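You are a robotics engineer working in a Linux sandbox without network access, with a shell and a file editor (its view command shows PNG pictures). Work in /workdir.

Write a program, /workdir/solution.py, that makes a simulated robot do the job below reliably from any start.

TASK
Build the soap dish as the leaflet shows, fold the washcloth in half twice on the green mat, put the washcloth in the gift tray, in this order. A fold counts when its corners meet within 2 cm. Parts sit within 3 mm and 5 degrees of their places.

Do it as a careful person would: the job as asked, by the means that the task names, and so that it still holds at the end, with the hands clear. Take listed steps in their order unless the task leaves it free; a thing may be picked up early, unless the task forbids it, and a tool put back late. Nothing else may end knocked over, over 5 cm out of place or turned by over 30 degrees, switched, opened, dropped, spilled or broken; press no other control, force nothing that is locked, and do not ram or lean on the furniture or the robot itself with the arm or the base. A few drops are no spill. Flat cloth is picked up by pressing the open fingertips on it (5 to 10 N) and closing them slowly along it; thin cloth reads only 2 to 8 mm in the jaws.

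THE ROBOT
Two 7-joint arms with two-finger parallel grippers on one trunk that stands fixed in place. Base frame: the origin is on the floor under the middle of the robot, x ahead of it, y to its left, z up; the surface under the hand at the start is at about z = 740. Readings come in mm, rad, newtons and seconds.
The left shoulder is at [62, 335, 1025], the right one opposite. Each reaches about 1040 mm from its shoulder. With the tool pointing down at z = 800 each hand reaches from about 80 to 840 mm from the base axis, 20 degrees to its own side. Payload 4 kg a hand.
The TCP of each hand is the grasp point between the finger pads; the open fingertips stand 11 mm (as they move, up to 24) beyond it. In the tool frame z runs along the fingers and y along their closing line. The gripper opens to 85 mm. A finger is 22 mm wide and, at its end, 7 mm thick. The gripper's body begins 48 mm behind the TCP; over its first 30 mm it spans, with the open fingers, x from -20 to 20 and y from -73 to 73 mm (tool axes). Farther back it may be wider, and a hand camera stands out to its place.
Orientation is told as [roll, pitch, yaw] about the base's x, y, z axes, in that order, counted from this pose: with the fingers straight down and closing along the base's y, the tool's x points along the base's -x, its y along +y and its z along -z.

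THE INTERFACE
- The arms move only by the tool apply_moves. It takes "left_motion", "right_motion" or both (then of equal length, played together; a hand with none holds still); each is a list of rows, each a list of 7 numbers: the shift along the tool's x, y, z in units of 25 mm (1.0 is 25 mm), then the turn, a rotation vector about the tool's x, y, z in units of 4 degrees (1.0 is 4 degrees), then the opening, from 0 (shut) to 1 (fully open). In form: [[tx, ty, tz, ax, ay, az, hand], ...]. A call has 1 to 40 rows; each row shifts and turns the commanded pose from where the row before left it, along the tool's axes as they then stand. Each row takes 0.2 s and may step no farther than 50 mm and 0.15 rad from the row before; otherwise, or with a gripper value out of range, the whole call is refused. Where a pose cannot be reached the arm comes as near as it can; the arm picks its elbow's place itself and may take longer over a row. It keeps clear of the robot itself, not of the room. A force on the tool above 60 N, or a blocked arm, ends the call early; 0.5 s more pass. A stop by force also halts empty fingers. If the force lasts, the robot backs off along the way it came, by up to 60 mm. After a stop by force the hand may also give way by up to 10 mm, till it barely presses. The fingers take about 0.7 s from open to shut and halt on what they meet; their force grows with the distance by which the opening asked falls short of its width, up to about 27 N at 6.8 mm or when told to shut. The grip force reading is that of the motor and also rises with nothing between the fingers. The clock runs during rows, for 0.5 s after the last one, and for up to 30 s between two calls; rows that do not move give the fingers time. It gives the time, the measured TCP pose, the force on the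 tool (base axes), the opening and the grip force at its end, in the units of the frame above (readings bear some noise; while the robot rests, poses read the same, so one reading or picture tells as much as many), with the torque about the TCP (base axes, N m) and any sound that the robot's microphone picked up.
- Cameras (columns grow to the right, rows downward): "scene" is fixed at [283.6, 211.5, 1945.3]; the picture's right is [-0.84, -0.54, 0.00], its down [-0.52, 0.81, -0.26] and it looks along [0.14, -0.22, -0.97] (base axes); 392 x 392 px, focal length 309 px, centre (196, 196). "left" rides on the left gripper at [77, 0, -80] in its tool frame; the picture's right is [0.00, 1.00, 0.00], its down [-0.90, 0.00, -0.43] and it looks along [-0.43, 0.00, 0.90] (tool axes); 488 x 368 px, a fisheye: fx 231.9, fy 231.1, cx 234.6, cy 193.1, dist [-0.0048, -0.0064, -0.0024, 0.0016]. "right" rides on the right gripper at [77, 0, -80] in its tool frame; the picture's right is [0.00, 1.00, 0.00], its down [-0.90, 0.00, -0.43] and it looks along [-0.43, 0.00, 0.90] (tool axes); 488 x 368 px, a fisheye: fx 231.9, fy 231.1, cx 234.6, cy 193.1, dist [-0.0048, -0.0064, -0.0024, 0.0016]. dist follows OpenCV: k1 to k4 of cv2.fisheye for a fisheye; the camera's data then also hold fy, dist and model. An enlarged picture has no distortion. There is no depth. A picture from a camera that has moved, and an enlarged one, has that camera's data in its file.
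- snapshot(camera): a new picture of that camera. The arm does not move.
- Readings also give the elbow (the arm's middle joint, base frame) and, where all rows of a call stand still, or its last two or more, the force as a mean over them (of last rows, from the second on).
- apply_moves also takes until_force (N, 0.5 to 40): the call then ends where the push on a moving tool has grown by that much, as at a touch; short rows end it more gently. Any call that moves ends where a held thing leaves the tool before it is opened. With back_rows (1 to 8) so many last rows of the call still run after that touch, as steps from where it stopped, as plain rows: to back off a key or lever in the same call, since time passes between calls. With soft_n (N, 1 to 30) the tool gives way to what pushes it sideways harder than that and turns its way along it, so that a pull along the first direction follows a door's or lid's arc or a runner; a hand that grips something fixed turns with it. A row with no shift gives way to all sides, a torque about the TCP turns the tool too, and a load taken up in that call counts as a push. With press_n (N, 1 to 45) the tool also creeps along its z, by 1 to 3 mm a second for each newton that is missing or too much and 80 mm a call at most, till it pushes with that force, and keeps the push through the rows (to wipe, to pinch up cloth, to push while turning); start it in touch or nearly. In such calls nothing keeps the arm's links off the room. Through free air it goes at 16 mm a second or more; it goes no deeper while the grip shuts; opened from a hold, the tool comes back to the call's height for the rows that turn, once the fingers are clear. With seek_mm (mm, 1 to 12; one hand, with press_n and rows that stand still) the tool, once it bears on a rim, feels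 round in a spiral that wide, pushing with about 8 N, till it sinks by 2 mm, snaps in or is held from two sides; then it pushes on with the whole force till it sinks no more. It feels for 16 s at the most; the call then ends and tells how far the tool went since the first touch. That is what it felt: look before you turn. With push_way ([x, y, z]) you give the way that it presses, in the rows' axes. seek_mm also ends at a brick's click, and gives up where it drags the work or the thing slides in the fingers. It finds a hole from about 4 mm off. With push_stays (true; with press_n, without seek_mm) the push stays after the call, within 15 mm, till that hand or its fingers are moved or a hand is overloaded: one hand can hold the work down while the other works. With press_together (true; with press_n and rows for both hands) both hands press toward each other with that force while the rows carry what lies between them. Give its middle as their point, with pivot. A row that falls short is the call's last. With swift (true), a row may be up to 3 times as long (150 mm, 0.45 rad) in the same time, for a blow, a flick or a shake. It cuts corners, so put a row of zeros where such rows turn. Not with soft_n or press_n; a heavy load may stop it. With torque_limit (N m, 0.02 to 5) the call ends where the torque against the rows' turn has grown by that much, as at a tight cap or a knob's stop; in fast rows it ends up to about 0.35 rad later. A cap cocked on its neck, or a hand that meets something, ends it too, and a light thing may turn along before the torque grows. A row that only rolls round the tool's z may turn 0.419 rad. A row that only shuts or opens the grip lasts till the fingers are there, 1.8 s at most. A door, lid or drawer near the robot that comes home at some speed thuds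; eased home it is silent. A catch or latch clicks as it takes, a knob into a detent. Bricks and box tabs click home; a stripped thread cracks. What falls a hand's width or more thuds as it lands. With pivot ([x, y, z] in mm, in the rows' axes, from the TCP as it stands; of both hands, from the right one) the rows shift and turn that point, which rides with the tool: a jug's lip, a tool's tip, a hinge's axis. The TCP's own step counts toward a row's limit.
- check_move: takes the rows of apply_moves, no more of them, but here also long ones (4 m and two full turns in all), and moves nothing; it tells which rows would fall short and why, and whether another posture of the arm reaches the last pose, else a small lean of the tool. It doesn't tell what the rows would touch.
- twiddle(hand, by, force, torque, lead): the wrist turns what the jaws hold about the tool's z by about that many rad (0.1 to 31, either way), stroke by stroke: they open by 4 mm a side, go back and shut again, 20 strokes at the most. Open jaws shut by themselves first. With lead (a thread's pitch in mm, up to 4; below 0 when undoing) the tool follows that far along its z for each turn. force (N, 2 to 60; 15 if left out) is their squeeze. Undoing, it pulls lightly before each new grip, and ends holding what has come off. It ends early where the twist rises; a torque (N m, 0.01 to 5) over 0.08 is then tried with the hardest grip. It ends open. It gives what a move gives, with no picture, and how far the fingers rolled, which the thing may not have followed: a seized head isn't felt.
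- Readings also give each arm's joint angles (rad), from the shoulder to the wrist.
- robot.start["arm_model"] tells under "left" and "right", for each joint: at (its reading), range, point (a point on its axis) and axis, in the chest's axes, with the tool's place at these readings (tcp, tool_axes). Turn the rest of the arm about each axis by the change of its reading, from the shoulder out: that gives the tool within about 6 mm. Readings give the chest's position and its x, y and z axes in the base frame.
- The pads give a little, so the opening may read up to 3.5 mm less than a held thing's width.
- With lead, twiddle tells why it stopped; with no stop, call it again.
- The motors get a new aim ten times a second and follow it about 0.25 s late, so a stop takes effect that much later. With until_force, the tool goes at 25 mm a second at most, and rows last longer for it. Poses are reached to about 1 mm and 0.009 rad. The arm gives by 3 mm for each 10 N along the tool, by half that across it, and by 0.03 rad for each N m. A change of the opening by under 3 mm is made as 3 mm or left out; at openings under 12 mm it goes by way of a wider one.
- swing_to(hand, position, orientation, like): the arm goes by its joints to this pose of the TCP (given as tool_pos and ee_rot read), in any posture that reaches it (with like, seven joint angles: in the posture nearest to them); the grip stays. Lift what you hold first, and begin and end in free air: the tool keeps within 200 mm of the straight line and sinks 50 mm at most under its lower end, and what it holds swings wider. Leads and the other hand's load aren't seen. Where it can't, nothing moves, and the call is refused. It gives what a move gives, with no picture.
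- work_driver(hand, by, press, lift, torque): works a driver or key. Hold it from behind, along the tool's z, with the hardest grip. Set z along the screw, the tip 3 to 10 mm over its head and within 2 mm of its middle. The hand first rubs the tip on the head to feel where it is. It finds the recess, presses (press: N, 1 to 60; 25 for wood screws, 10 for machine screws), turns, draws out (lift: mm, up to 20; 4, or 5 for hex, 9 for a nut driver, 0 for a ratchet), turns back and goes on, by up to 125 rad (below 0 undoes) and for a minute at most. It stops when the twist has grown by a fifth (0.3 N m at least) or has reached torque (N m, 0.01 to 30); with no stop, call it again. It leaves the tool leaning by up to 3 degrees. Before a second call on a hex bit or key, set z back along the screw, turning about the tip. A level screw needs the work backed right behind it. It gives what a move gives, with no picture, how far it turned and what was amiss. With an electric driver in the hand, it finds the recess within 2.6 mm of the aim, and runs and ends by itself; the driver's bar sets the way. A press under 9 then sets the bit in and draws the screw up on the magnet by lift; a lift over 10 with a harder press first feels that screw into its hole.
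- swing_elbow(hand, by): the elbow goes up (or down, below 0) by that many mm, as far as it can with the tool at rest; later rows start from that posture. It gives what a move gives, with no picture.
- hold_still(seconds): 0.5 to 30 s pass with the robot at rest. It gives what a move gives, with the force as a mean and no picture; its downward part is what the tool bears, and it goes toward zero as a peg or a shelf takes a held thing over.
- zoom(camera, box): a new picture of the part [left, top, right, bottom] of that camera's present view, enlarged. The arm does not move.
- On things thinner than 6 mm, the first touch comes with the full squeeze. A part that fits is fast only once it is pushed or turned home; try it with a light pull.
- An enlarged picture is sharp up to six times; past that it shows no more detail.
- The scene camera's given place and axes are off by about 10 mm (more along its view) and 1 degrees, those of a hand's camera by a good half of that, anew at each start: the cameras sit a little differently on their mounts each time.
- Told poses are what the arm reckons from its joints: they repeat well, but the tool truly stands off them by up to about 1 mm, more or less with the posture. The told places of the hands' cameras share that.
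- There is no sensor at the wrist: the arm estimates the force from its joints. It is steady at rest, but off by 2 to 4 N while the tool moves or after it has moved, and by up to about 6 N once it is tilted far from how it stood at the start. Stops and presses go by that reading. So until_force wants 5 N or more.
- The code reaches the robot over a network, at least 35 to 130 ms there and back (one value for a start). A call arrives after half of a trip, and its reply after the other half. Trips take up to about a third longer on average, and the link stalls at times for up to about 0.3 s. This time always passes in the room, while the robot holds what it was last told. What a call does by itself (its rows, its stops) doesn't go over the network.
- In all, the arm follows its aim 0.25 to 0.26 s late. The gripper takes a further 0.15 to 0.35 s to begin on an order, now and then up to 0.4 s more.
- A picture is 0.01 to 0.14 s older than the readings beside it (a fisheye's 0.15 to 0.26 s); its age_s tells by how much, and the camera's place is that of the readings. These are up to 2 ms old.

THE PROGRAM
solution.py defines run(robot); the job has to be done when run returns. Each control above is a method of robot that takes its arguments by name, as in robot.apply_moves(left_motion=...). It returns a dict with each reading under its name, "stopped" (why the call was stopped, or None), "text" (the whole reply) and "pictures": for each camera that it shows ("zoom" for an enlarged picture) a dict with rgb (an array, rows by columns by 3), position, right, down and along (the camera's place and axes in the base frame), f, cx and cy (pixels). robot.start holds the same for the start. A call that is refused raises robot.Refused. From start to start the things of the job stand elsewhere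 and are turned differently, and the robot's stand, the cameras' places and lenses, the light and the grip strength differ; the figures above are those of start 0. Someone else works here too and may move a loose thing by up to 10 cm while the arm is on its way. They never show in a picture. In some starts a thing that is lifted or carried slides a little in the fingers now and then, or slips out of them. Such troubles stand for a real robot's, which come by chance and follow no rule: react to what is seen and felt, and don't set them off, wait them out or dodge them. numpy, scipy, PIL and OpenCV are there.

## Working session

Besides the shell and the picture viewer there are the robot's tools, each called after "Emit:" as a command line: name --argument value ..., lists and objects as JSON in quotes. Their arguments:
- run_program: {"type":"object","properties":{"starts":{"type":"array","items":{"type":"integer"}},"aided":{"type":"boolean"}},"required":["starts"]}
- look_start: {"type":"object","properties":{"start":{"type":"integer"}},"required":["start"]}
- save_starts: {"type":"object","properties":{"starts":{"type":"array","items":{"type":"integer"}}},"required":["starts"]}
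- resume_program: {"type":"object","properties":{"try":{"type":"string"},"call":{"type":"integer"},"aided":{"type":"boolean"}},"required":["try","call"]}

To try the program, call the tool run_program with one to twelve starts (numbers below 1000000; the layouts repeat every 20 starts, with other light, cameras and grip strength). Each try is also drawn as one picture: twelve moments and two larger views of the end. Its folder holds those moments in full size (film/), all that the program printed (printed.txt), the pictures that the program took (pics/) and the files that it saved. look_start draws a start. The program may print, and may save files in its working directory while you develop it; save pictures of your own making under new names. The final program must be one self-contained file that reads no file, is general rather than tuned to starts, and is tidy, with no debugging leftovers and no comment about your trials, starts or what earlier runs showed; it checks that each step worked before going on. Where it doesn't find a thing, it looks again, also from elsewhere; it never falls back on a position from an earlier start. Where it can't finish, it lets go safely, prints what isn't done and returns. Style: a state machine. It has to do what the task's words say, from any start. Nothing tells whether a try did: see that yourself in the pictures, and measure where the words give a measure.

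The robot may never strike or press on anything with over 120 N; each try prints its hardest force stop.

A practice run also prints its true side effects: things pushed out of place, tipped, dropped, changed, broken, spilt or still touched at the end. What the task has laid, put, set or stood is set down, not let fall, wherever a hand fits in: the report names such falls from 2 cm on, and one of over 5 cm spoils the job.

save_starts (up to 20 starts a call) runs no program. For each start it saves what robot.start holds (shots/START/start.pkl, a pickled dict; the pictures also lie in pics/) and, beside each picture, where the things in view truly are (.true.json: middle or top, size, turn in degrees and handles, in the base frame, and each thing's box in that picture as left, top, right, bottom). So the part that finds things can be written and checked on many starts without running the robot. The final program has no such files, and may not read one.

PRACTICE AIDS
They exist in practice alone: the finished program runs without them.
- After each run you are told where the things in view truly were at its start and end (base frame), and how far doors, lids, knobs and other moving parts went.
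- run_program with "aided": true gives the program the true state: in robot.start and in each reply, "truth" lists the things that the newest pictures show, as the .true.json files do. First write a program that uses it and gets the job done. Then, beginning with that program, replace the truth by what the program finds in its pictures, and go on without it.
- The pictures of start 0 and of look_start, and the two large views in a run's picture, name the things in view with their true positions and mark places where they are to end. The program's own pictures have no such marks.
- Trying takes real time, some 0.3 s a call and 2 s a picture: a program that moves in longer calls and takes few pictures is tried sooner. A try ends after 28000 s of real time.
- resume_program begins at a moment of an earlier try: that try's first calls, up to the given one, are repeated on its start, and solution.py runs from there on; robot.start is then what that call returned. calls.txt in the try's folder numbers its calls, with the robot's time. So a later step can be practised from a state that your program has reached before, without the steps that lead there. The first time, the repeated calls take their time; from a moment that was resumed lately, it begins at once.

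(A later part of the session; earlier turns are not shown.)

```bash
cd /workdir; cat src/s20_vision.py src/s25_plan.py src/s30_arms.py
```

```text
# ---------------------------------------------------------------- pictures

def tints(rgb):
    """Redness and blueness against green; neither changes in shade."""
    logs = np.log(np.asarray(rgb, np.float32) + 3)
    return logs[..., 0] - logs[..., 1], logs[..., 2] - logs[..., 1]


def is_green(rgb):
    red, blue = tints(rgb)
    return (red < -0.15) & (blue < 0.1)


def is_brown(rgb):
    """The frame's colour, also where it is so bright that its red is clipped."""
    red, blue = tints(rgb)
    return (red > np.where(rgb[..., 0] > 200, 0.2, 0.26)) & (blue < -0.15)


def is_tan(rgb):
    red, blue = tints(rgb)
    return (red > -0.02) & (red < 0.28) & (red - blue > 0.26) & (blue < -0.15) & (rgb[..., 1] > 30)


def is_violet(rgb):
    red, blue = tints(rgb)
    return (red > 0.08) & (blue > 0.2)


def is_pink(rgb):
    red, blue = tints(rgb)
    return (red > 0.12) & (blue > -0.13) & (blue < 0.7 * red) & (rgb[..., 0] > 40)


def is_glaring(rgb):
    """The cloth's colour where it is so bright that its red is clipped."""
    red, blue = tints(rgb)
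    return (rgb[..., 1] > 175) & (red > -0.08) & (blue > -0.08)


def is_white(rgb):
    red, blue = tints(rgb)
    return (red > -0.12) & (red < 0.13) & (abs(blue + 0.04) < 0.14) & (rgb[..., 1] > 60)


def is_pale(rgb):
    """A slat's colour, also where it glares."""
    red, blue = tints(rgb)
    return is_tan(rgb) & ~is_brown(rgb) | (rgb[..., 1] > 190) & (red > -0.12) & (red < 0.2) & (blue < 0.1)


def is_part(rgb):
    return is_pale(rgb) | is_violet(rgb)


def is_goods(rgb):
    return is_tan(rgb) | is_violet(rgb) | is_pink(rgb)


def is_nothing(rgb):
    return np.zeros(rgb.shape[:-1], bool)


def rays_meet(boxes, eye, points):
    """Which rays from the eye through the points meet any of the boxes."""
    rays = (points - eye)[:, None, :]
    rays = np.where(abs(rays) < 1e-9, 1e-9, rays)
    first, second = (boxes[:, 0] - eye) / rays, (boxes[:, 1] - eye) / rays
    enter, leave = np.minimum(first, second).max(2), np.maximum(first, second).min(2)
    return ((enter < leave) & (leave > 0)).any(1)


class View:
    """An enlarged picture with its camera and the gripper before it.

    mount is the camera's true shift and turn from its told place; gains undo its colour cast.
    """

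    def __init__(self, picture, mount, gains, tool, width):
        self.tool, self.width = tool, width
        self.rgb = cv2.GaussianBlur(picture['rgb'].astype(np.float32), (0, 0), 0.6) * gains
        self.focal = picture['f']
        self.centre = np.array([picture['cx'], picture['cy']]) - 0.5
        self.told_eye = np.array(picture['position'], float)
        self.told_axes = np.column_stack([picture['right'], picture['down'], picture['along']])
        self.remount(mount)

    def remount(self, mount):
        self.eye = self.told_eye + self.told_axes @ mount[:3]
        self.axes = self.told_axes @ Rotation.from_rotvec(mount[3:]).as_matrix()

    def project(self, points):
        local = (points - self.eye) @ self.axes
        return self.centre + self.focal * local[..., :2] / np.maximum(local[..., 2:], 1.0)

    def shows(self, points):
        """Which points lie within the picture."""
        pixels = self.project(points)
        return ((pixels > 4) & (pixels < np.array(self.rgb.shape[1::-1]) - 5)).all(-1)

    def on_level(self, pixels, z):
        """Where the rays through these pixels meet the level z."""
        rays = np.column_stack([(pixels - self.centre) / self.focal, np.ones(len(pixels))]) @ self.axes.T
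        return self.eye + rays * (z - self.eye[2]) / rays[:, 2:]

    def behind_fingers(self, points):
        """Which points the camera's own gripper hides."""
        axes, inner, tip = tool_axes(self.tool), self.width / 2 - 0.3, tip_depth(self.width) + 2
        boxes = [[[-12.5, side * inner, -100], [12.5, side * (inner + 14), tip]] for side in (-1, 1)]
        boxes += [[[-20, side * (inner + 2), -100], [20, side * 80, tip - 35]] for side in (-1, 1)]
        boxes.append([[-40, -40, -150], [22, 40, -46]])
        return rays_meet(np.sort(boxes, axis=1), (self.eye - self.tool[:3]) @ axes, (points - self.tool[:3]) @ axes)

    def without(self, parts):
        """This view with the parts blanked out."""
        hidden = np.zeros(self.rgb.shape[:2], np.uint8)
        for shape, place in parts:
            corners = placed(shape.points + 1.5 * np.sign(shape.points), place)
            cv2.fillConvexPoly(hidden, cv2.convexHull(self.project(corners).round().astype(np.int32)), 1)
        view = copy.copy(self)
        view.rgb = np.where(hidden[..., None], np.float32('nan'), self.rgb)
        return view

    def colours(self, pixels):
        """The colours at these pixels; black outside the picture."""
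        grid = pixels.astype(np.float32)
        return cv2.remap(self.rgb, grid[..., 0], grid[..., 1], cv2.INTER_LINEAR)


# ---------------------------------------------------------------- plans: pictures seen from straight above

class Plan:
    """A view redrawn as a square map of the level z; rows run along x and columns along y."""

    def __init__(self, view, centre, half, z, grain=1.0):
        self.grain = grain
        self.origin = np.asarray(centre[:2], float) - half
        steps = np.arange(round(2 * half / grain)) * grain
        self.xy = self.origin + np.stack(np.meshgrid(steps, steps, indexing='ij'), -1)
        self.pixels = view.project(np.dstack([self.xy, np.full(self.xy.shape[:2], z)]))
        self.rgb = view.colours(self.pixels)
        self.seen = np.pad(self.rgb[1:-1, 1:-1].any(2), 1)

    def disc(self, radius):
        size = 2 * round(radius / self.grain) + 1
        return cv2.getStructuringElement(cv2.MORPH_ELLIPSE, (size, size))

    def grown(self, mask, by):
        change = cv2.dilate if by > 0 else cv2.erode
        return change(mask.astype(np.uint8), self.disc(abs(by))) > 0

    def patches(self, mask):
        """The connected patches of a mask, the largest first."""
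        labels, count = ndimage.label(mask)
        return sorted((labels == label + 1 for label in range(count)), key=np.sum, reverse=True)


def tight_box(points):
    """The middle, the direction of the long sides, the length and the width of the least box round points."""
    middle, size, degrees = cv2.minAreaRect(points.astype(np.float32))
    return np.array(middle), math.radians(degrees) + PI / 2 * (size[0] < size[1]), max(size), min(size)


def near_edge(view):
    """Where the mat begins along x."""
    plan = Plan(view, view.eye, 320, MAT, 2.0)
    return plan.xy[plan.grown(is_green(plan.rgb), -4).sum(1) > 20, 0, 0].min() - 4


def grid_marks(view):
    """Pixels that lie on the mat's printed lines, and for each the axis that its line crosses."""
    plan = Plan(view, view.eye, 0.75 * (view.eye[2] - MAT), MAT, 0.5)
    bare = plan.grown(plan.grown(is_green(cv2.blur(plan.rgb, (5, 5))), 1), -7)
    shade = np.log(plan.rgb.sum(2) + 10)
    pixels, axes = [], []
    for axis in range(2):
        ridge = -ndimage.gaussian_filter1d(ndimage.uniform_filter1d(shade, 50, 1 - axis), 2.0, axis, order=2)
        ridge *= ndimage.minimum_filter1d(bare, 50, 1 - axis)
        if not ridge.any():
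            continue
        peaks = (ridge == ndimage.maximum_filter1d(ridge, 61, axis)) & (ridge > 2.5 * ridge[ridge != 0].std())
        peaks &= np.indices(peaks.shape)[1 - axis] % 30 == 0
        pixels.extend(plan.pixels[peaks])
        axes.extend([axis] * peaks.sum())
    return np.reshape(pixels, (-1, 2)), np.array(axes, int)


def fit_mount(views):
    """Finds how a camera sits on its hand from views of the mat's grid. Gives None if they don't tell."""
    marks = [grid_marks(view) for view in views]
    if min(np.bincount(axes, minlength=2).min() for _, axes in marks) < 8:
        return None

    def offsets(mount, origin):
        found = []
        for view, (pixels, axes) in zip(views, marks):
            view.remount(mount)
            across = view.on_level(pixels, MAT)[np.arange(len(axes)), axes]
            found.append(wrap(across - origin[axes], MAT_GRID[axes]))
        return np.concatenate(found)

    axes = np.concatenate([axes for _, axes in marks])
    phases = np.exp(2j * PI * offsets(np.zeros(6), np.zeros(2)) / MAT_GRID[axes])
    origin = [np.angle(phases[axes == axis].sum()) / (2 * PI) * MAT_GRID[axis] for axis in range(2)]
    guess = np.r_[np.zeros(6), origin]
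    for tolerance in (6.0, 2.0, 0.6):
        guess = least_squares(lambda x: np.r_[offsets(x[:6], x[6:]), x[:3] / 30, x[3:6] * 20], guess,
                              loss='cauchy', f_scale=tolerance, x_scale=[1, 1, 1, 0.005, 0.005, 0.005, 1, 1]).x
    print('mount', guess[:3].round(2), np.degrees(guess[3:6]).round(2), len(axes), np.median(abs(offsets(guess[:6], guess[6:]))).round(2))  #DEV
    return guess[:6] if np.median(abs(offsets(guess[:6], guess[6:]))) < 1.0 else None


def fit_gains(views):
    """The factors on red, green and blue that give the mat its plain colour."""
    red, blue = np.median(tints(np.concatenate([view.rgb[is_green(view.rgb)] for view in views])), axis=1)
    return np.exp([MAT_TINT[0] - red, 0, MAT_TINT[1] - blue]).astype(np.float32)


# ---------------------------------------------------------------- arms

READY = {'left': pose(430, 230, 1000, PI), 'right': pose(430, -330, 1000, PI)}
PARKED = {'left': pose(330, 400, 1000, PI), 'right': pose(330, -400, 1000, PI)}


def bearing(hand, point):
    return heading(np.asarray(point[:2]) - SHOULDER[hand][:2])


def wrist_yaw(hand, point, yaw, period=PI):
    """Of the yaws that differ from this one by whole periods, the one in the middle of the wrist's range."""
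    middle = bearing(hand, point) + PI
    return middle + wrap(yaw - middle, period)


def shortfall(hand, place):
    """How far the wrist would have to be beyond its reach, outward or inward, at this pose."""
    span = length(place[:3] - HAND_LENGTH * tool_axes(place)[:, 2] - SHOULDER[hand])
    return max(span - ARM_REACH, ARM_FOLDED - span, 0.0)


def lookout(point, height, yaw, pitch=0.2):
    """The pose that puts the hand's camera this high over a point of the mat."""
    place = pose(point[0], point[1], MAT + height, yaw, pitch)
    place[:3] -= tool_axes(place) @ CAMERA
    return place


def within_reach(hand, place):
    """This pose, pitched no more than the arm needs to reach it, or as helps most."""
    options = [place + pose(0, 0, 0, pitch=pitch) for pitch in sorted(np.arange(-11, 12) * 0.05, key=abs)]
    return min(options, key=lambda option: shortfall(hand, option))


class Arms:
    """Both arms with their grippers and cameras."""

    def __init__(self, robot):
        self.robot = robot
        self.reading = robot.hold_still(seconds=0.5)
        self.asked = {hand: min(self.width(hand), FULL_WIDTH) for hand in HANDS}
        self.mount = {hand: np.zeros(6) for hand in HANDS}
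        self.gains = {hand: np.ones(3, np.float32) for hand in HANDS}
        self.strained = set()
        self.lens = {hand: robot.snapshot(camera=hand)['pictures'][hand] for hand in HANDS}

    def width(self, hand):
        return self.reading[hand + '_width']

    def place(self, hand):
        """The measured pose, with a yaw that counts the wrist's whole turns."""
        point = self.reading[hand + '_tool_pos']
        roll, pitch, yaw = self.reading[hand + '_ee_rot']
        rough = PI + bearing(hand, point) - SIDE[hand] * self.reading[hand + '_joint angles'][6]
        return pose(*point, rough + wrap(yaw - rough), pitch, roll)

    def play(self, paths, **options):
        """Plays (pose, width) paths of equal length. Gives the reason if that was stopped."""
        for first in range(0, len(next(iter(paths.values()))), 40):
            motions = {}
            for hand, path in paths.items():
                before, rows = self.place(hand), []
                for place, width in path[first:first + 40]:
                    axes = tool_axes(before)
                    shift = (place[:3] - before[:3]) @ axes / 25
                    turn = Rotation.from_matrix(axes.T @ tool_axes(place)).as_rotvec(degrees=True) / 4
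                    rows.append([*shift.tolist(), *turn.tolist(), float(width) / FULL_WIDTH])
                    before, self.asked[hand] = place, width
                motions[hand + '_motion'] = rows
            self.reading = self.robot.apply_moves(**motions, **options)
            for line in self.reading['text'].split('\n'):  #DEV
                if any(w in line for w in ('reach', 'heard', 'sound', 'left the', 'blocked', 'above')): print('  !!', line[:170])  #DEV
            if self.reading['stopped']:
                return self.reading['stopped']
            misses = {hand: self.place(hand) - path[:first + 40][-1][0] for hand, path in paths.items()}
            if not options:
                self.strained |= {hand for hand, miss in misses.items() if length(miss[:3]) > 10 or length(miss[3:]) > 0.06}
                if any(length(m[:3]) > 10 or length(m[3:]) > 0.06 for m in misses.values()): print('  !! strained', misses)  #DEV
            if any(length(miss[:3]) > 15 for miss in misses.values()):
                return 'fell short'
        return None

    def move(self, routes, width=None, step=40.0, rest=0, **options):
        """Takes each hand along straight lines through its poses, in step with the other hand."""
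        paths = {hand: [] for hand in routes}
        starts = {hand: self.place(hand) for hand in routes}
        for goals in zip(*routes.values()):
            legs = {hand: goal - starts[hand] for hand, goal in zip(routes, goals)}
            count = math.ceil(max(max(length(leg[:3]) / step, length(leg[3:]) / 0.12, 1) for leg in legs.values()))
            for hand, leg in legs.items():
                opening = self.asked[hand] if width is None else width
                paths[hand] += [(starts[hand] + leg * (row + 1) / count, opening) for row in range(count)]
                starts[hand] = starts[hand] + leg
        return self.play({hand: path + path[-1:] * rest for hand, path in paths.items()}, **options)

    def go(self, hand, *goals, **options):
        return self.move({hand: goals}, **options)

    def travel(self, hand, goal, **options):
        """Goes to a pose, rising first if it lies higher and coming down last if it lies lower."""
        start = self.place(hand)
        climb = goal[2] - start[2]
        corner = raised(start, min(climb, 40)) if climb > 0 else raised(goal, min(-climb, 40))
        return self.go(hand, corner, goal, **options)

    def grip(self, hand, *widths, **options):
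        return self.play({hand: [(self.place(hand), width) for width in widths]}, **options)

    def swing(self, hand, goal):
        """Goes to a pose by the joints, ending with the elbow up and the wrist in the middle of its range."""
        self.reading = self.robot.swing_to(hand=hand, position=goal[:3].tolist(), orientation=goal[3:].tolist(),
                                           like=[0, 0.4, 0, 1.5, 0, 1.2, 0])

    def relax(self):
        """Lifts each arm that has fallen short of a pose, and gives it its plain posture again."""
        for hand in sorted(self.strained):
            place = self.place(hand)
            self.go(hand, raised(place, max(READY[hand][2] - 60 - place[2], 0)))
            self.swing(hand, PARKED[hand])
        self.strained = set()

    def look(self, hand, point, radius):
        """An enlarged view of what lies within the radius of a point."""
        place, lens = self.place(hand), self.lens[hand]
        local = ((np.asarray(point[:3]) - place[:3]) @ tool_axes(place) - CAMERA) @ CAMERA_AXES
        off_axis = math.atan2(length(local[:2]), local[2])
        centre = [lens['cx'], lens['cy']] + lens['f'] * off_axis * unit(heading(local))
        half = min(lens['f'] * math.atan2(radius, length(local)), 170.0)
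        centre = np.clip(centre, half + 8, np.array(lens['rgb'].shape[1::-1]) - half - 8)
        reply = self.robot.zoom(camera=hand, box=np.r_[centre - half, centre + half].tolist())
        self.truth = reply.get('truth')  #DEV
        return View(reply['pictures']['zoom'], self.mount[hand], self.gains[hand], place, self.width(hand))
```

```bash
cd /workdir; cat dev/hook.py dev/e4.py dev/p1.py dev/fs.py dev/f2.py dev/off.py dev/cz.py dev/cl.sh; ls dev; ls runs 2>/dev/null | tail -5; ls
```

```text
import builtins
_log=open('log.txt','w')
def print(*a,**k):
    builtins.print(*a,**k,file=_log,flush=True)
    if str(a[0]).startswith(('Stopped','NOT','RESULT')): builtins.print(*a,**k)
np.set_printoptions(precision=2,suppress=True,linewidth=200)
import pickle,os
_meta=[]
_look=Arms.look
def _wrapped(self,hand,*a,**k):
    v=_look(self,hand,*a,**k)
    _meta.append(dict(hand=hand,mount=self.mount[hand].copy(),gains=self.gains[hand].copy(),tool=v.tool,width=v.width,truth=self.truth,t=self.reading['t']))
    pickle.dump(_meta,open('meta.pkl','wb')); print('      [view %d]'%(len(_meta)-1))
    return v
Arms.look=_wrapped

def _dish_result(job):
    T=[]
    for h,c in (('right',job.frame),):
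        job.arms.travel('right',lookout(c,250,PI),rest=1); job.arms.look('right',c,200); T=job.arms.truth or []
    fr=[t for t in T if 'frame' in t['name']]
    if not fr: return
    f=pose(*fr[0]['centre'][:2],MAT,math.radians(fr[0]['yaw'])); o=[]
    for t in T:
        if t['name']=='wooden slat' or 'soap bar' in t['name']:
            l=(np.array(t['centre'])-f[:3])@axes_of(f); o.append((round(l[0]),round(l[1]),round(l[2]),t['tilt'],round(wrap(t['yaw']-fr[0]['yaw'],90))))
    print('RESULT',[x for x in sorted(o) if not (abs(x[1])<=1 and x[2]==19 and x[3]==0)],len(o),{k[:9]:v for k,v in job.visits.items() if v>1})

def _truth(job):
    for t in job.arms.truth or []:
        if t['name']=='washcloth': return t
def _spread(C): return length(C[:,None]-C[None]).max()
def _report(self):
    t=_truth(self); o=self.cloth; n=self.nrep=getattr(self,'nrep',-1)+1
    im=np.ascontiguousarray(o.plan.rgb[::-1,::-1,::-1].clip(0,255).astype(np.uint8)); N=len(im)-1
    px=lambda p: tuple(N-int(v) for v in ((p[:2]-o.plan.origin)/o.plan.grain)[::-1])
    s=''
    if t:
        C=np.array(t['own_corners'])
        for k in C: cv2.circle(im,px(k),2,(0,255,255),-1)
        D=length(C[:,None]-C[None]); pairs=min(((0,1,2,3),(0,3,1,2)),key=lambda p:D[p[0],p[1]]+D[p[2],p[3]])
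        if self.folds==1: s=' '.join(str((C[a]-C[b]).round().astype(int)) for a,b in (pairs[:2],pairs[2:]))
        if self.folds>=2: s='spread %.0f/%.0f '%(_spread(C),_spread(C[:,:2]))+str((C-[*C[:,:2].mean(0),MAT]).round().astype(int).tolist())
        if self.folds==0: s='sides '+str([round(D[i,(i+1)%4]) for i in range(4)])
        print('    TRUE open',t['lies_open'],s); self.last=getattr(self,'last','')+(' |'+s[:26 if self.folds==1 else 12] if self.folds else '')
    x,y=px(o.middle); x=min(max(x,180),N-180); y=min(max(y,180),N-180)
    im=im[y-180:y+180,x-180:x+180].copy(); cv2.putText(im,s[:44].replace(' ',',').replace(',,',','),(2,14),0,0.5,(0,255,255))
    cv2.imwrite('c%d.png'%n,im)
FILM=False
def _film(self,tag='',hands=HANDS):
    print('   ',tag,[self.arms.width(h) for h in hands])
    if FILM: _tc(self,tag); _snap(self.arms,hands)
Job.report=_report; Job.film=_film

_frames=[]
def _snap(arms,hands=HANDS):
    for h in hands:
        p=arms.place(h); tip=p[:3]+tool_axes(p)[:,2]*28
        v=_look(arms,h,tip,55); _frames.append((h,cv2.resize(v.rgb[...,::-1].clip(0,255).astype(np.uint8),(200,200),interpolation=cv2.INTER_AREA)))
    rows=[[f for k,f in _frames if k==h] for h in HANDS]; n=max(map(len,rows))
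    cv2.imwrite('snap.png',np.vstack([np.hstack(r+[np.zeros((200,200,3),np.uint8)]*(n-len(r))) for r in rows]))
def _resume(robot,src,cls=None):
    j=(cls or Job)(robot); meta=pickle.load(open('/workdir/runs/'+src+'/meta.pkl','rb'))
    for m in meta: j.arms.mount[m['hand']]=m['mount']; j.arms.gains[m['hand']]=m['gains']
    T={t['name']:t for m in meta[::-1] for t in m['truth'] or [] if 'centre' in t}
    for k,n in (('frame','soap dish frame'),('tray','gift tray')): setattr(j,k,pose(*T[n]['centre'][:2],MAT,math.radians(T[n]['yaw'])))
    j.edge=[t for m in meta for t in m['truth'] or [] if t['name']=='green mat'][0]['top'][0]-363
    for h in HANDS:
        if j.arms.width(h)<30: j.arms.asked[h]=0
    j.plan_work(); j.spot=j.work; print('plan_work'); return j
def _tc(job,tag):
    r=job.arms.robot.snapshot(camera='scene'); t=[t for t in r.get('truth') or [] if t['name']=='washcloth']
    if not t:
        r=job.arms.robot.snapshot(camera='left'); t=[t for t in r.get('truth') or [] if t['name']=='washcloth']
    C=np.array(t[0]['own_corners']) if t else np.zeros((4,3))
    print('   ',tag,(C-[0,0,MAT]).round().astype(int).tolist(),[job.arms.width(h) for h in HANDS],'spread %.0f'%_spread(C[:,:2]))
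def _side(job,hand,az,dist=150,h=60):
    """side picture from azimuth az"""
    a=job.arms; c=job.cloth.middle; yaw=wrist_yaw(hand,c,az+PI,2*PI)
    p=pose(*(c+dist*unit(az)),MAT+h+60,yaw,-0.3); p[:3]-=tool_axes(p)@CAMERA
    a.travel(hand,p,width=85,rest=1); v=_look(a,hand,[*c,MAT+10],95); _frames.append((hand,cv2.resize(v.rgb[...,::-1].clip(0,255).astype(np.uint8),(200,200),interpolation=cv2.INTER_AREA)))
    job.nside=getattr(job,'nside',-1)+1; cv2.imwrite('side%d.png'%job.nside,v.rgb[...,::-1].clip(0,255).astype(np.uint8))
def run(robot):
    j=Job(robot); j.run(j.get_ready); j.run(j.leave)
    print('RESULT',sorted(j.done),{k[:9]:v for k,v in j.visits.items() if v>1 and k not in ('inspect_dish','find_parts','inspect_soap')},round(j.arms.reading['t']),getattr(j,'last',''))
START=int(os.getcwd().split('start')[-1])
# name, pinch, depth, release height, mode
PV=[('A',Pinch(66,10,5,(0.3,0.3)),50,27,'open'),('B',Pinch(80,10,5,(0.18,0.5)),60,27,'open'),('C',Pinch(80,10,5,(0.18,0.5)),60,45,'open'),('D',Pinch(66,10,5,(0.22,0.55)),50,32,'open')]
NP=3
def _variant(n): return PV[(START+n)%len(PV)]
class Test(Job):
    def inspect_dish(self): return self.plan_work if self.work is None else None
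    def find_cloth(self):
        if self.visits['find_cloth']>6+NP or self.arms.reading['t']>290: return None
        k=self.folds; nxt=Job.find_cloth(self)
        if k==0: return nxt
        self.folds=k; q=self.cloth.quad()[0]; hand=hand_for(self.spot)
        if q is None: return None
        for way in ([3*PI/4,-3*PI/4] if k==1 else [self.open_way]):
            print('    corner',k); self.arms.look(hand,[*(q[np.argmax(q@unit(way))]-20*unit(way)),MAT+10*k],80)
        if self.visits.get('pack',0)>=NP or k==2 and self.cloth.area>0.33*266**2: return None
        return self.fold if k==1 else self.pack
    def pack(self):
        name,pinch,depth,height,mode=_variant(self.visits['pack']-1); print('    variant',name); hand='right'
        arms,(corners,_)=self.arms,self.cloth.quad(); mid=corners.mean(0)
        way=heading(corners[np.argmax(corners@unit(self.open_way))]-mid); out=unit(way)
        half=((corners-mid)@out).max()
        lead,hang=half-depth,2*half-depth; inner=mid+lead*out
        yaw=wrist_yaw(hand,inner,way+PI/2)
        if not self.pinch({hand:scooping(hand,inner,4,yaw,way+PI,pinch)},pinch): return self.release([hand])
        _tc(self,'pinched')
        goal=self.work+MIDDLES[2]+[30,20]; P=lambda a,h: reaching(hand,goal+a*out,MAT+h,yaw,-pinch.leans[1]*out)
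        start=arms.place(hand)
        lift=[start+pose(*-out*back*hang,up) for back,up in ((0.3,0.55*hang),(0.6,hang+20),(0.6,hang+50))]
        arms.go(hand,*lift,P(lead-hang,hang+60),step=20,rest=2); self.film('hang',[hand])
        arms.go(hand,*[P(*p) for p in [(lead-hang+5,hang+5),(lead-hang+55,hang-30),(lead-15,max(45,height+10)),(lead,height)]],step=15); _tc(self,'laid')
        self.spot=goal
        place=arms.place(hand)-pose(*LET_GO/2*out,0); slope=abs(tool_axes(place)[2,1]); path=[]
        for w in np.r_[LET_GO,LET_GO,np.linspace(LET_GO,pinch.opening+4,12),pinch.opening+4,pinch.opening+4]:
            path.append((raised(opened(place,w,way),max(slope*w+5-height,0)),w))
        arms.play({hand:path}); _tc(self,'open')
        arms.go(hand,raised(arms.place(hand),100),step=25)
        return self.find_cloth
def run(robot):
    j=Test(robot); j.run(j.get_ready)
"""fs.py RUN : per start fold statistics from truth"""
import sys,glob,pickle,re,numpy as np
M=np.array([-1 if int(sys.argv[1])>48 else 1,1,1])
for d in sorted(glob.glob(f'/workdir/runs/{sys.argv[1]}_start*'),key=lambda d:int(d.split('start')[-1])):
    meta=pickle.load(open(d+'/meta.pkl','rb')); seq=[]; w=[]; var=''
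    for l in open(d+'/log.txt'):
        if '[view' in l: last=int(l.split()[1][:-1])
        if 'variant' in l: var='P'+l.split()[1]
        if l.startswith('    down') or l.startswith('    hang '): w.append(l.split('[')[1].strip(']\n').replace(', ','/'))
        if l.startswith('    cloth '):
            t=[t for t in meta[last]['truth'] if t['name']=='washcloth'][0]; seq.append((int(l.split()[1]),l.split()[2],np.array(t['own_corners']),var+'w'+w[-1] if w else ''))
    out=d.split('start')[-1]+':'; f=lambda v:','.join(str(int(round(x))) for x in v)
    for k,sh,C,wd in seq:
        if k==0:
            if sh=='0': idx=[np.argmax((C*M)[:,:2]@d) for d in ([1,-1],[-1,-1],[-1,1],[1,1])]; C0=C[idx]*M
            continue
        C=C[idx]*M; sp=np.linalg.norm(C[:,None,:2]-C[None,:,:2],axis=-1).max()
        if k==1: out+=f' F1 R {f((C[1]-C[0])[:2])} L {f((C[2]-C[3])[:2])} sl {f((C-C0)[[0,3],0])}'
        else: out+=f' | {wd} a {f((C[1]-C[0])[:2])} 41 {f(C[3]-C[0])} b {f((C[2]-C[3])[:2])} S{sp:.0f}'
        if sh=='None': out+=' X'
    print(out)
import sys,glob,pickle,re,numpy as np
f=lambda v:'%4d,%3d'%tuple(int(round(x)) for x in v[:2])
for run in sys.argv[1:]:
  M=np.array([-1 if int(run)>48 else 1,1,1])
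  for d in sorted(glob.glob(f'/workdir/runs/{run}_start*'),key=lambda d:int(d.split('start')[-1])):
    meta=pickle.load(open(d+'/meta.pkl','rb')); S={}; w=[]
    for l in open(d+'/log.txt'):
        if '[view' in l: last=int(l.split()[1][:-1])
        if l.startswith('    down'): w.append(l.split('[')[1].strip(']\n').replace(', ','/'))
        if l.startswith('    cloth '):
            k=int(l.split()[1]); C=np.array([t for t in meta[last]['truth'] if t['name']=='washcloth'][0]['own_corners'])*M
            if k==0 and 2 not in S: S={0:C}; flat=l[l.rindex('['):].strip()
            elif k not in S: S[k]=C
    if len(S)<3: continue
    idx=[np.argmax(S[0][:,:2]@x) for x in ([1,-1],[-1,-1],[-1,1],[1,1])]; A,B,C=(S[k][idx] for k in range(3))
    sides=np.linalg.norm(A-np.roll(A,1,0),axis=1).round().astype(int)
    print(d.split('start')[-1],flat.replace('. ',' '),sides,idx[0],'| sl1',f(B[0]-A[0]),f(B[3]-A[3]),'c2-A1',f(B[1]-A[0]),'c3-A4',f(B[2]-A[3]),'| sl2',f(C[0]-B[0]),'c4-B2',f(C[3]-B[1]),'c3-B2',f(C[2]-B[1]),'T %d'%-((B[2]-B[3])[1]+(C[2]-C[3])[1]),w[1])
import glob,pickle,json,sys,os
sys.path.insert(0,'/workdir/dev')
from mont import mont
exec(''.join(open(f).read() for f in sorted(glob.glob('/workdir/src/s*.py'))))
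np.set_printoptions(precision=2,suppress=True,linewidth=200)
def overlay(view,items,k=2):
    im=cv2.resize(view.rgb[...,::-1].clip(0,255).astype(np.uint8),None,fx=k,fy=k,interpolation=cv2.INTER_CUBIC)
    for shape,place in items:
        p,_=shape.outline(view,place)
        for u in view.project(placed(p,place)): cv2.circle(im,(int((u[0]*k+(k-1)/2)*8),int((u[1]*k+(k-1)/2)*8)),8,(0,255,255),-1,cv2.LINE_AA,3)
    return im
def load(run,start):
    d=f'/workdir/runs/{run}_start{start}'
    files=sorted(glob.glob(d+'/pics/*_zoom.png'),key=lambda f:int(os.path.basename(f).split('_')[0])); meta=pickle.load(open(d+'/meta.pkl','rb'))
    def get(i):
        m=meta[i]; p=json.load(open(files[i][:-4]+'.json')); p['rgb']=cv2.imread(files[i])[...,::-1]
        v=View(p,m['mount'],m['gains'],m['tool'],m['width']); v.truth=[t for t in (m['truth'] or []) if 'centre' in t]; v.gains=m['gains']; v.all=m['truth']; v.file=files[i]; return v
    get.n=len(meta); get.meta=meta
    return get
def dbg(v,shape,f,k=2,reach=1.2,im=None):
    if im is None: im=cv2.resize(v.rgb[...,::-1].clip(0,255).astype(np.uint8),None,fx=k,fy=k,interpolation=cv2.INTER_CUBIC)
    r=shape.edges(v,f,reach)
    if r is None: return im
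    p,o,e,w,found=r
    for u,ee,ok in zip(v.project(placed(p,f)),e,found):
        cv2.circle(im,(int(u[0]*k),int(u[1]*k)),2,(0,255,255) if ok else (255,0,0),-1)
        if ok: cv2.circle(im,(int(ee[0]*k),int(ee[1]*k)),1,(0,0,255),-1)
    return im
def true_frame(v):
    fr=[t for t in v.truth if 'frame' in t['name']][0]; return pose(*fr['centre'][:2],MAT,math.radians(fr['yaw']))
def cloth_views(run,start):
    """(folds attempted, shown, view, outline, true corners) for each find_cloth"""
    g=load(run,start); last=None; out=[]
    for l in open(f'/workdir/runs/{run}_start{start}/log.txt'):
        if '[view' in l: last=int(l.split()[1][:-1])
        if l.startswith('    cloth '):
            w=l.split(); k=int(w[1]); mid=np.array([float(x) for x in l[l.index('[')+1:l.index(']')].split()])
            out.append((k,w[2],last,mid))
    def get(i):
        k,sh,n,mid=out[i]; v=g(n); tr=[t for t in v.all if t['name']=='gift tray']
        intray=bool(tr) and length(mid-(tr[0].get('centre') or tr[0]['top'])[:2])<100
        plan=Plan(v,mid,220,(745 if intray else 740)+4.5*2**k); bare=np.ones(plan.xy.shape[:2],bool)
        if tr: t=tr[0]; bare=outside(plan.xy,np.array(t.get('centre') or t['top']),math.radians(t['yaw']),TRAY.half)>20
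        bare&=plan.xy[...,0]>[t for m in g.meta for t in m['truth'] or [] if t['name']=='green mat'][0]['top'][0]-368
        return v,Outline(plan,cloth_patch(plan,bare)),np.array([t for t in v.all if t['name']=='washcloth'][0]['own_corners'])
    get.list=out
    return get
from off import *
def corner_sets(runs):
    """yields dict(run,start,k,view (whole),zooms,C [c1..c4])"""
    for run in runs:
        for d in sorted(glob.glob(f'/workdir/runs/{run}_start*'),key=lambda d:int(d.split('start')[-1])):
            start=int(d.split('start')[-1]); g=load(run,start); items=[]; want=False; idx=None
            for l in open(d+'/log.txt'):
                if '[view' in l:
                    last=int(l.split()[1][:-1])
                    if want: items[-1]['z'].append(last); want=False
                if l.startswith('    cloth '):
                    C=np.array([t for t in g.meta[last]['truth'] if t['name']=='washcloth'][0]['own_corners']); k=int(l.split()[1])
                    if k==0 and l.split()[2]=='0': idx=[np.argmax(C[:,:2]@w) for w in ([1,-1],[-1,-1],[-1,1],[1,1])]
                    items.append(dict(run=run,start=start,k=k,n=last,z=[],C=C[idx] if idx else C,g=g,mid=np.array([float(x) for x in l[l.index('[')+1:l.index(']')].split()]),seq=sum(x['k']==k for x in items)))
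                if l.startswith('    corner'): want=True
            yield from (x for x in items if x['k'] and x['z'])
#!/bin/bash
# cl.sh RUN START [range]: compact cloth log
sed -n '/^plan_work/,$p' runs/$1_start$2/log.txt | grep -vE "${EX:-zzzz}" | grep -v '\[view\|^NOT\|^Done' | sed 's/np.float64(\([-0-9.]*\))/\1/g; s/hand out of reach, approached as far as the arm can//' | tr -s ' ' | tr -d ',' | cut -c1-130| tr '\n' '|' | sed 's/|\(find_cloth\)/\n\1/g; s/find_cloth/F/g' | sed -n "${3:-1,\$}p"; echo
base.py
blank.png
build.sh
c1.py
c2.py
c3.py
c4.py
c5.py
c6.py
c7.py
c8.py
cl.sh
cm.sh
colstat.py
cz.py
e1.py
e2.py
e3.py
e4.py
e5.py
f2.py
ff.sh
fitframe.py
fitframe2.py
fitframe3.py
fl.sh
fs.py
grid1.py
hook.py
lg.sh
m.sh
mont.py
off.py
p1.py
pk.py
pk.sh
r.py
r2.py
sn.sh
st.py
stage.py
t1.py
t2.py
t3.py
t4.py
t5.py
v.py
049_start88
049_start89
049_start90
049_start96
049_start99
__pycache__
dev
pics
runs
shots
solution.py
src
src_bak_0910
src_bak_1250
src_bak_1405
start0
v
```

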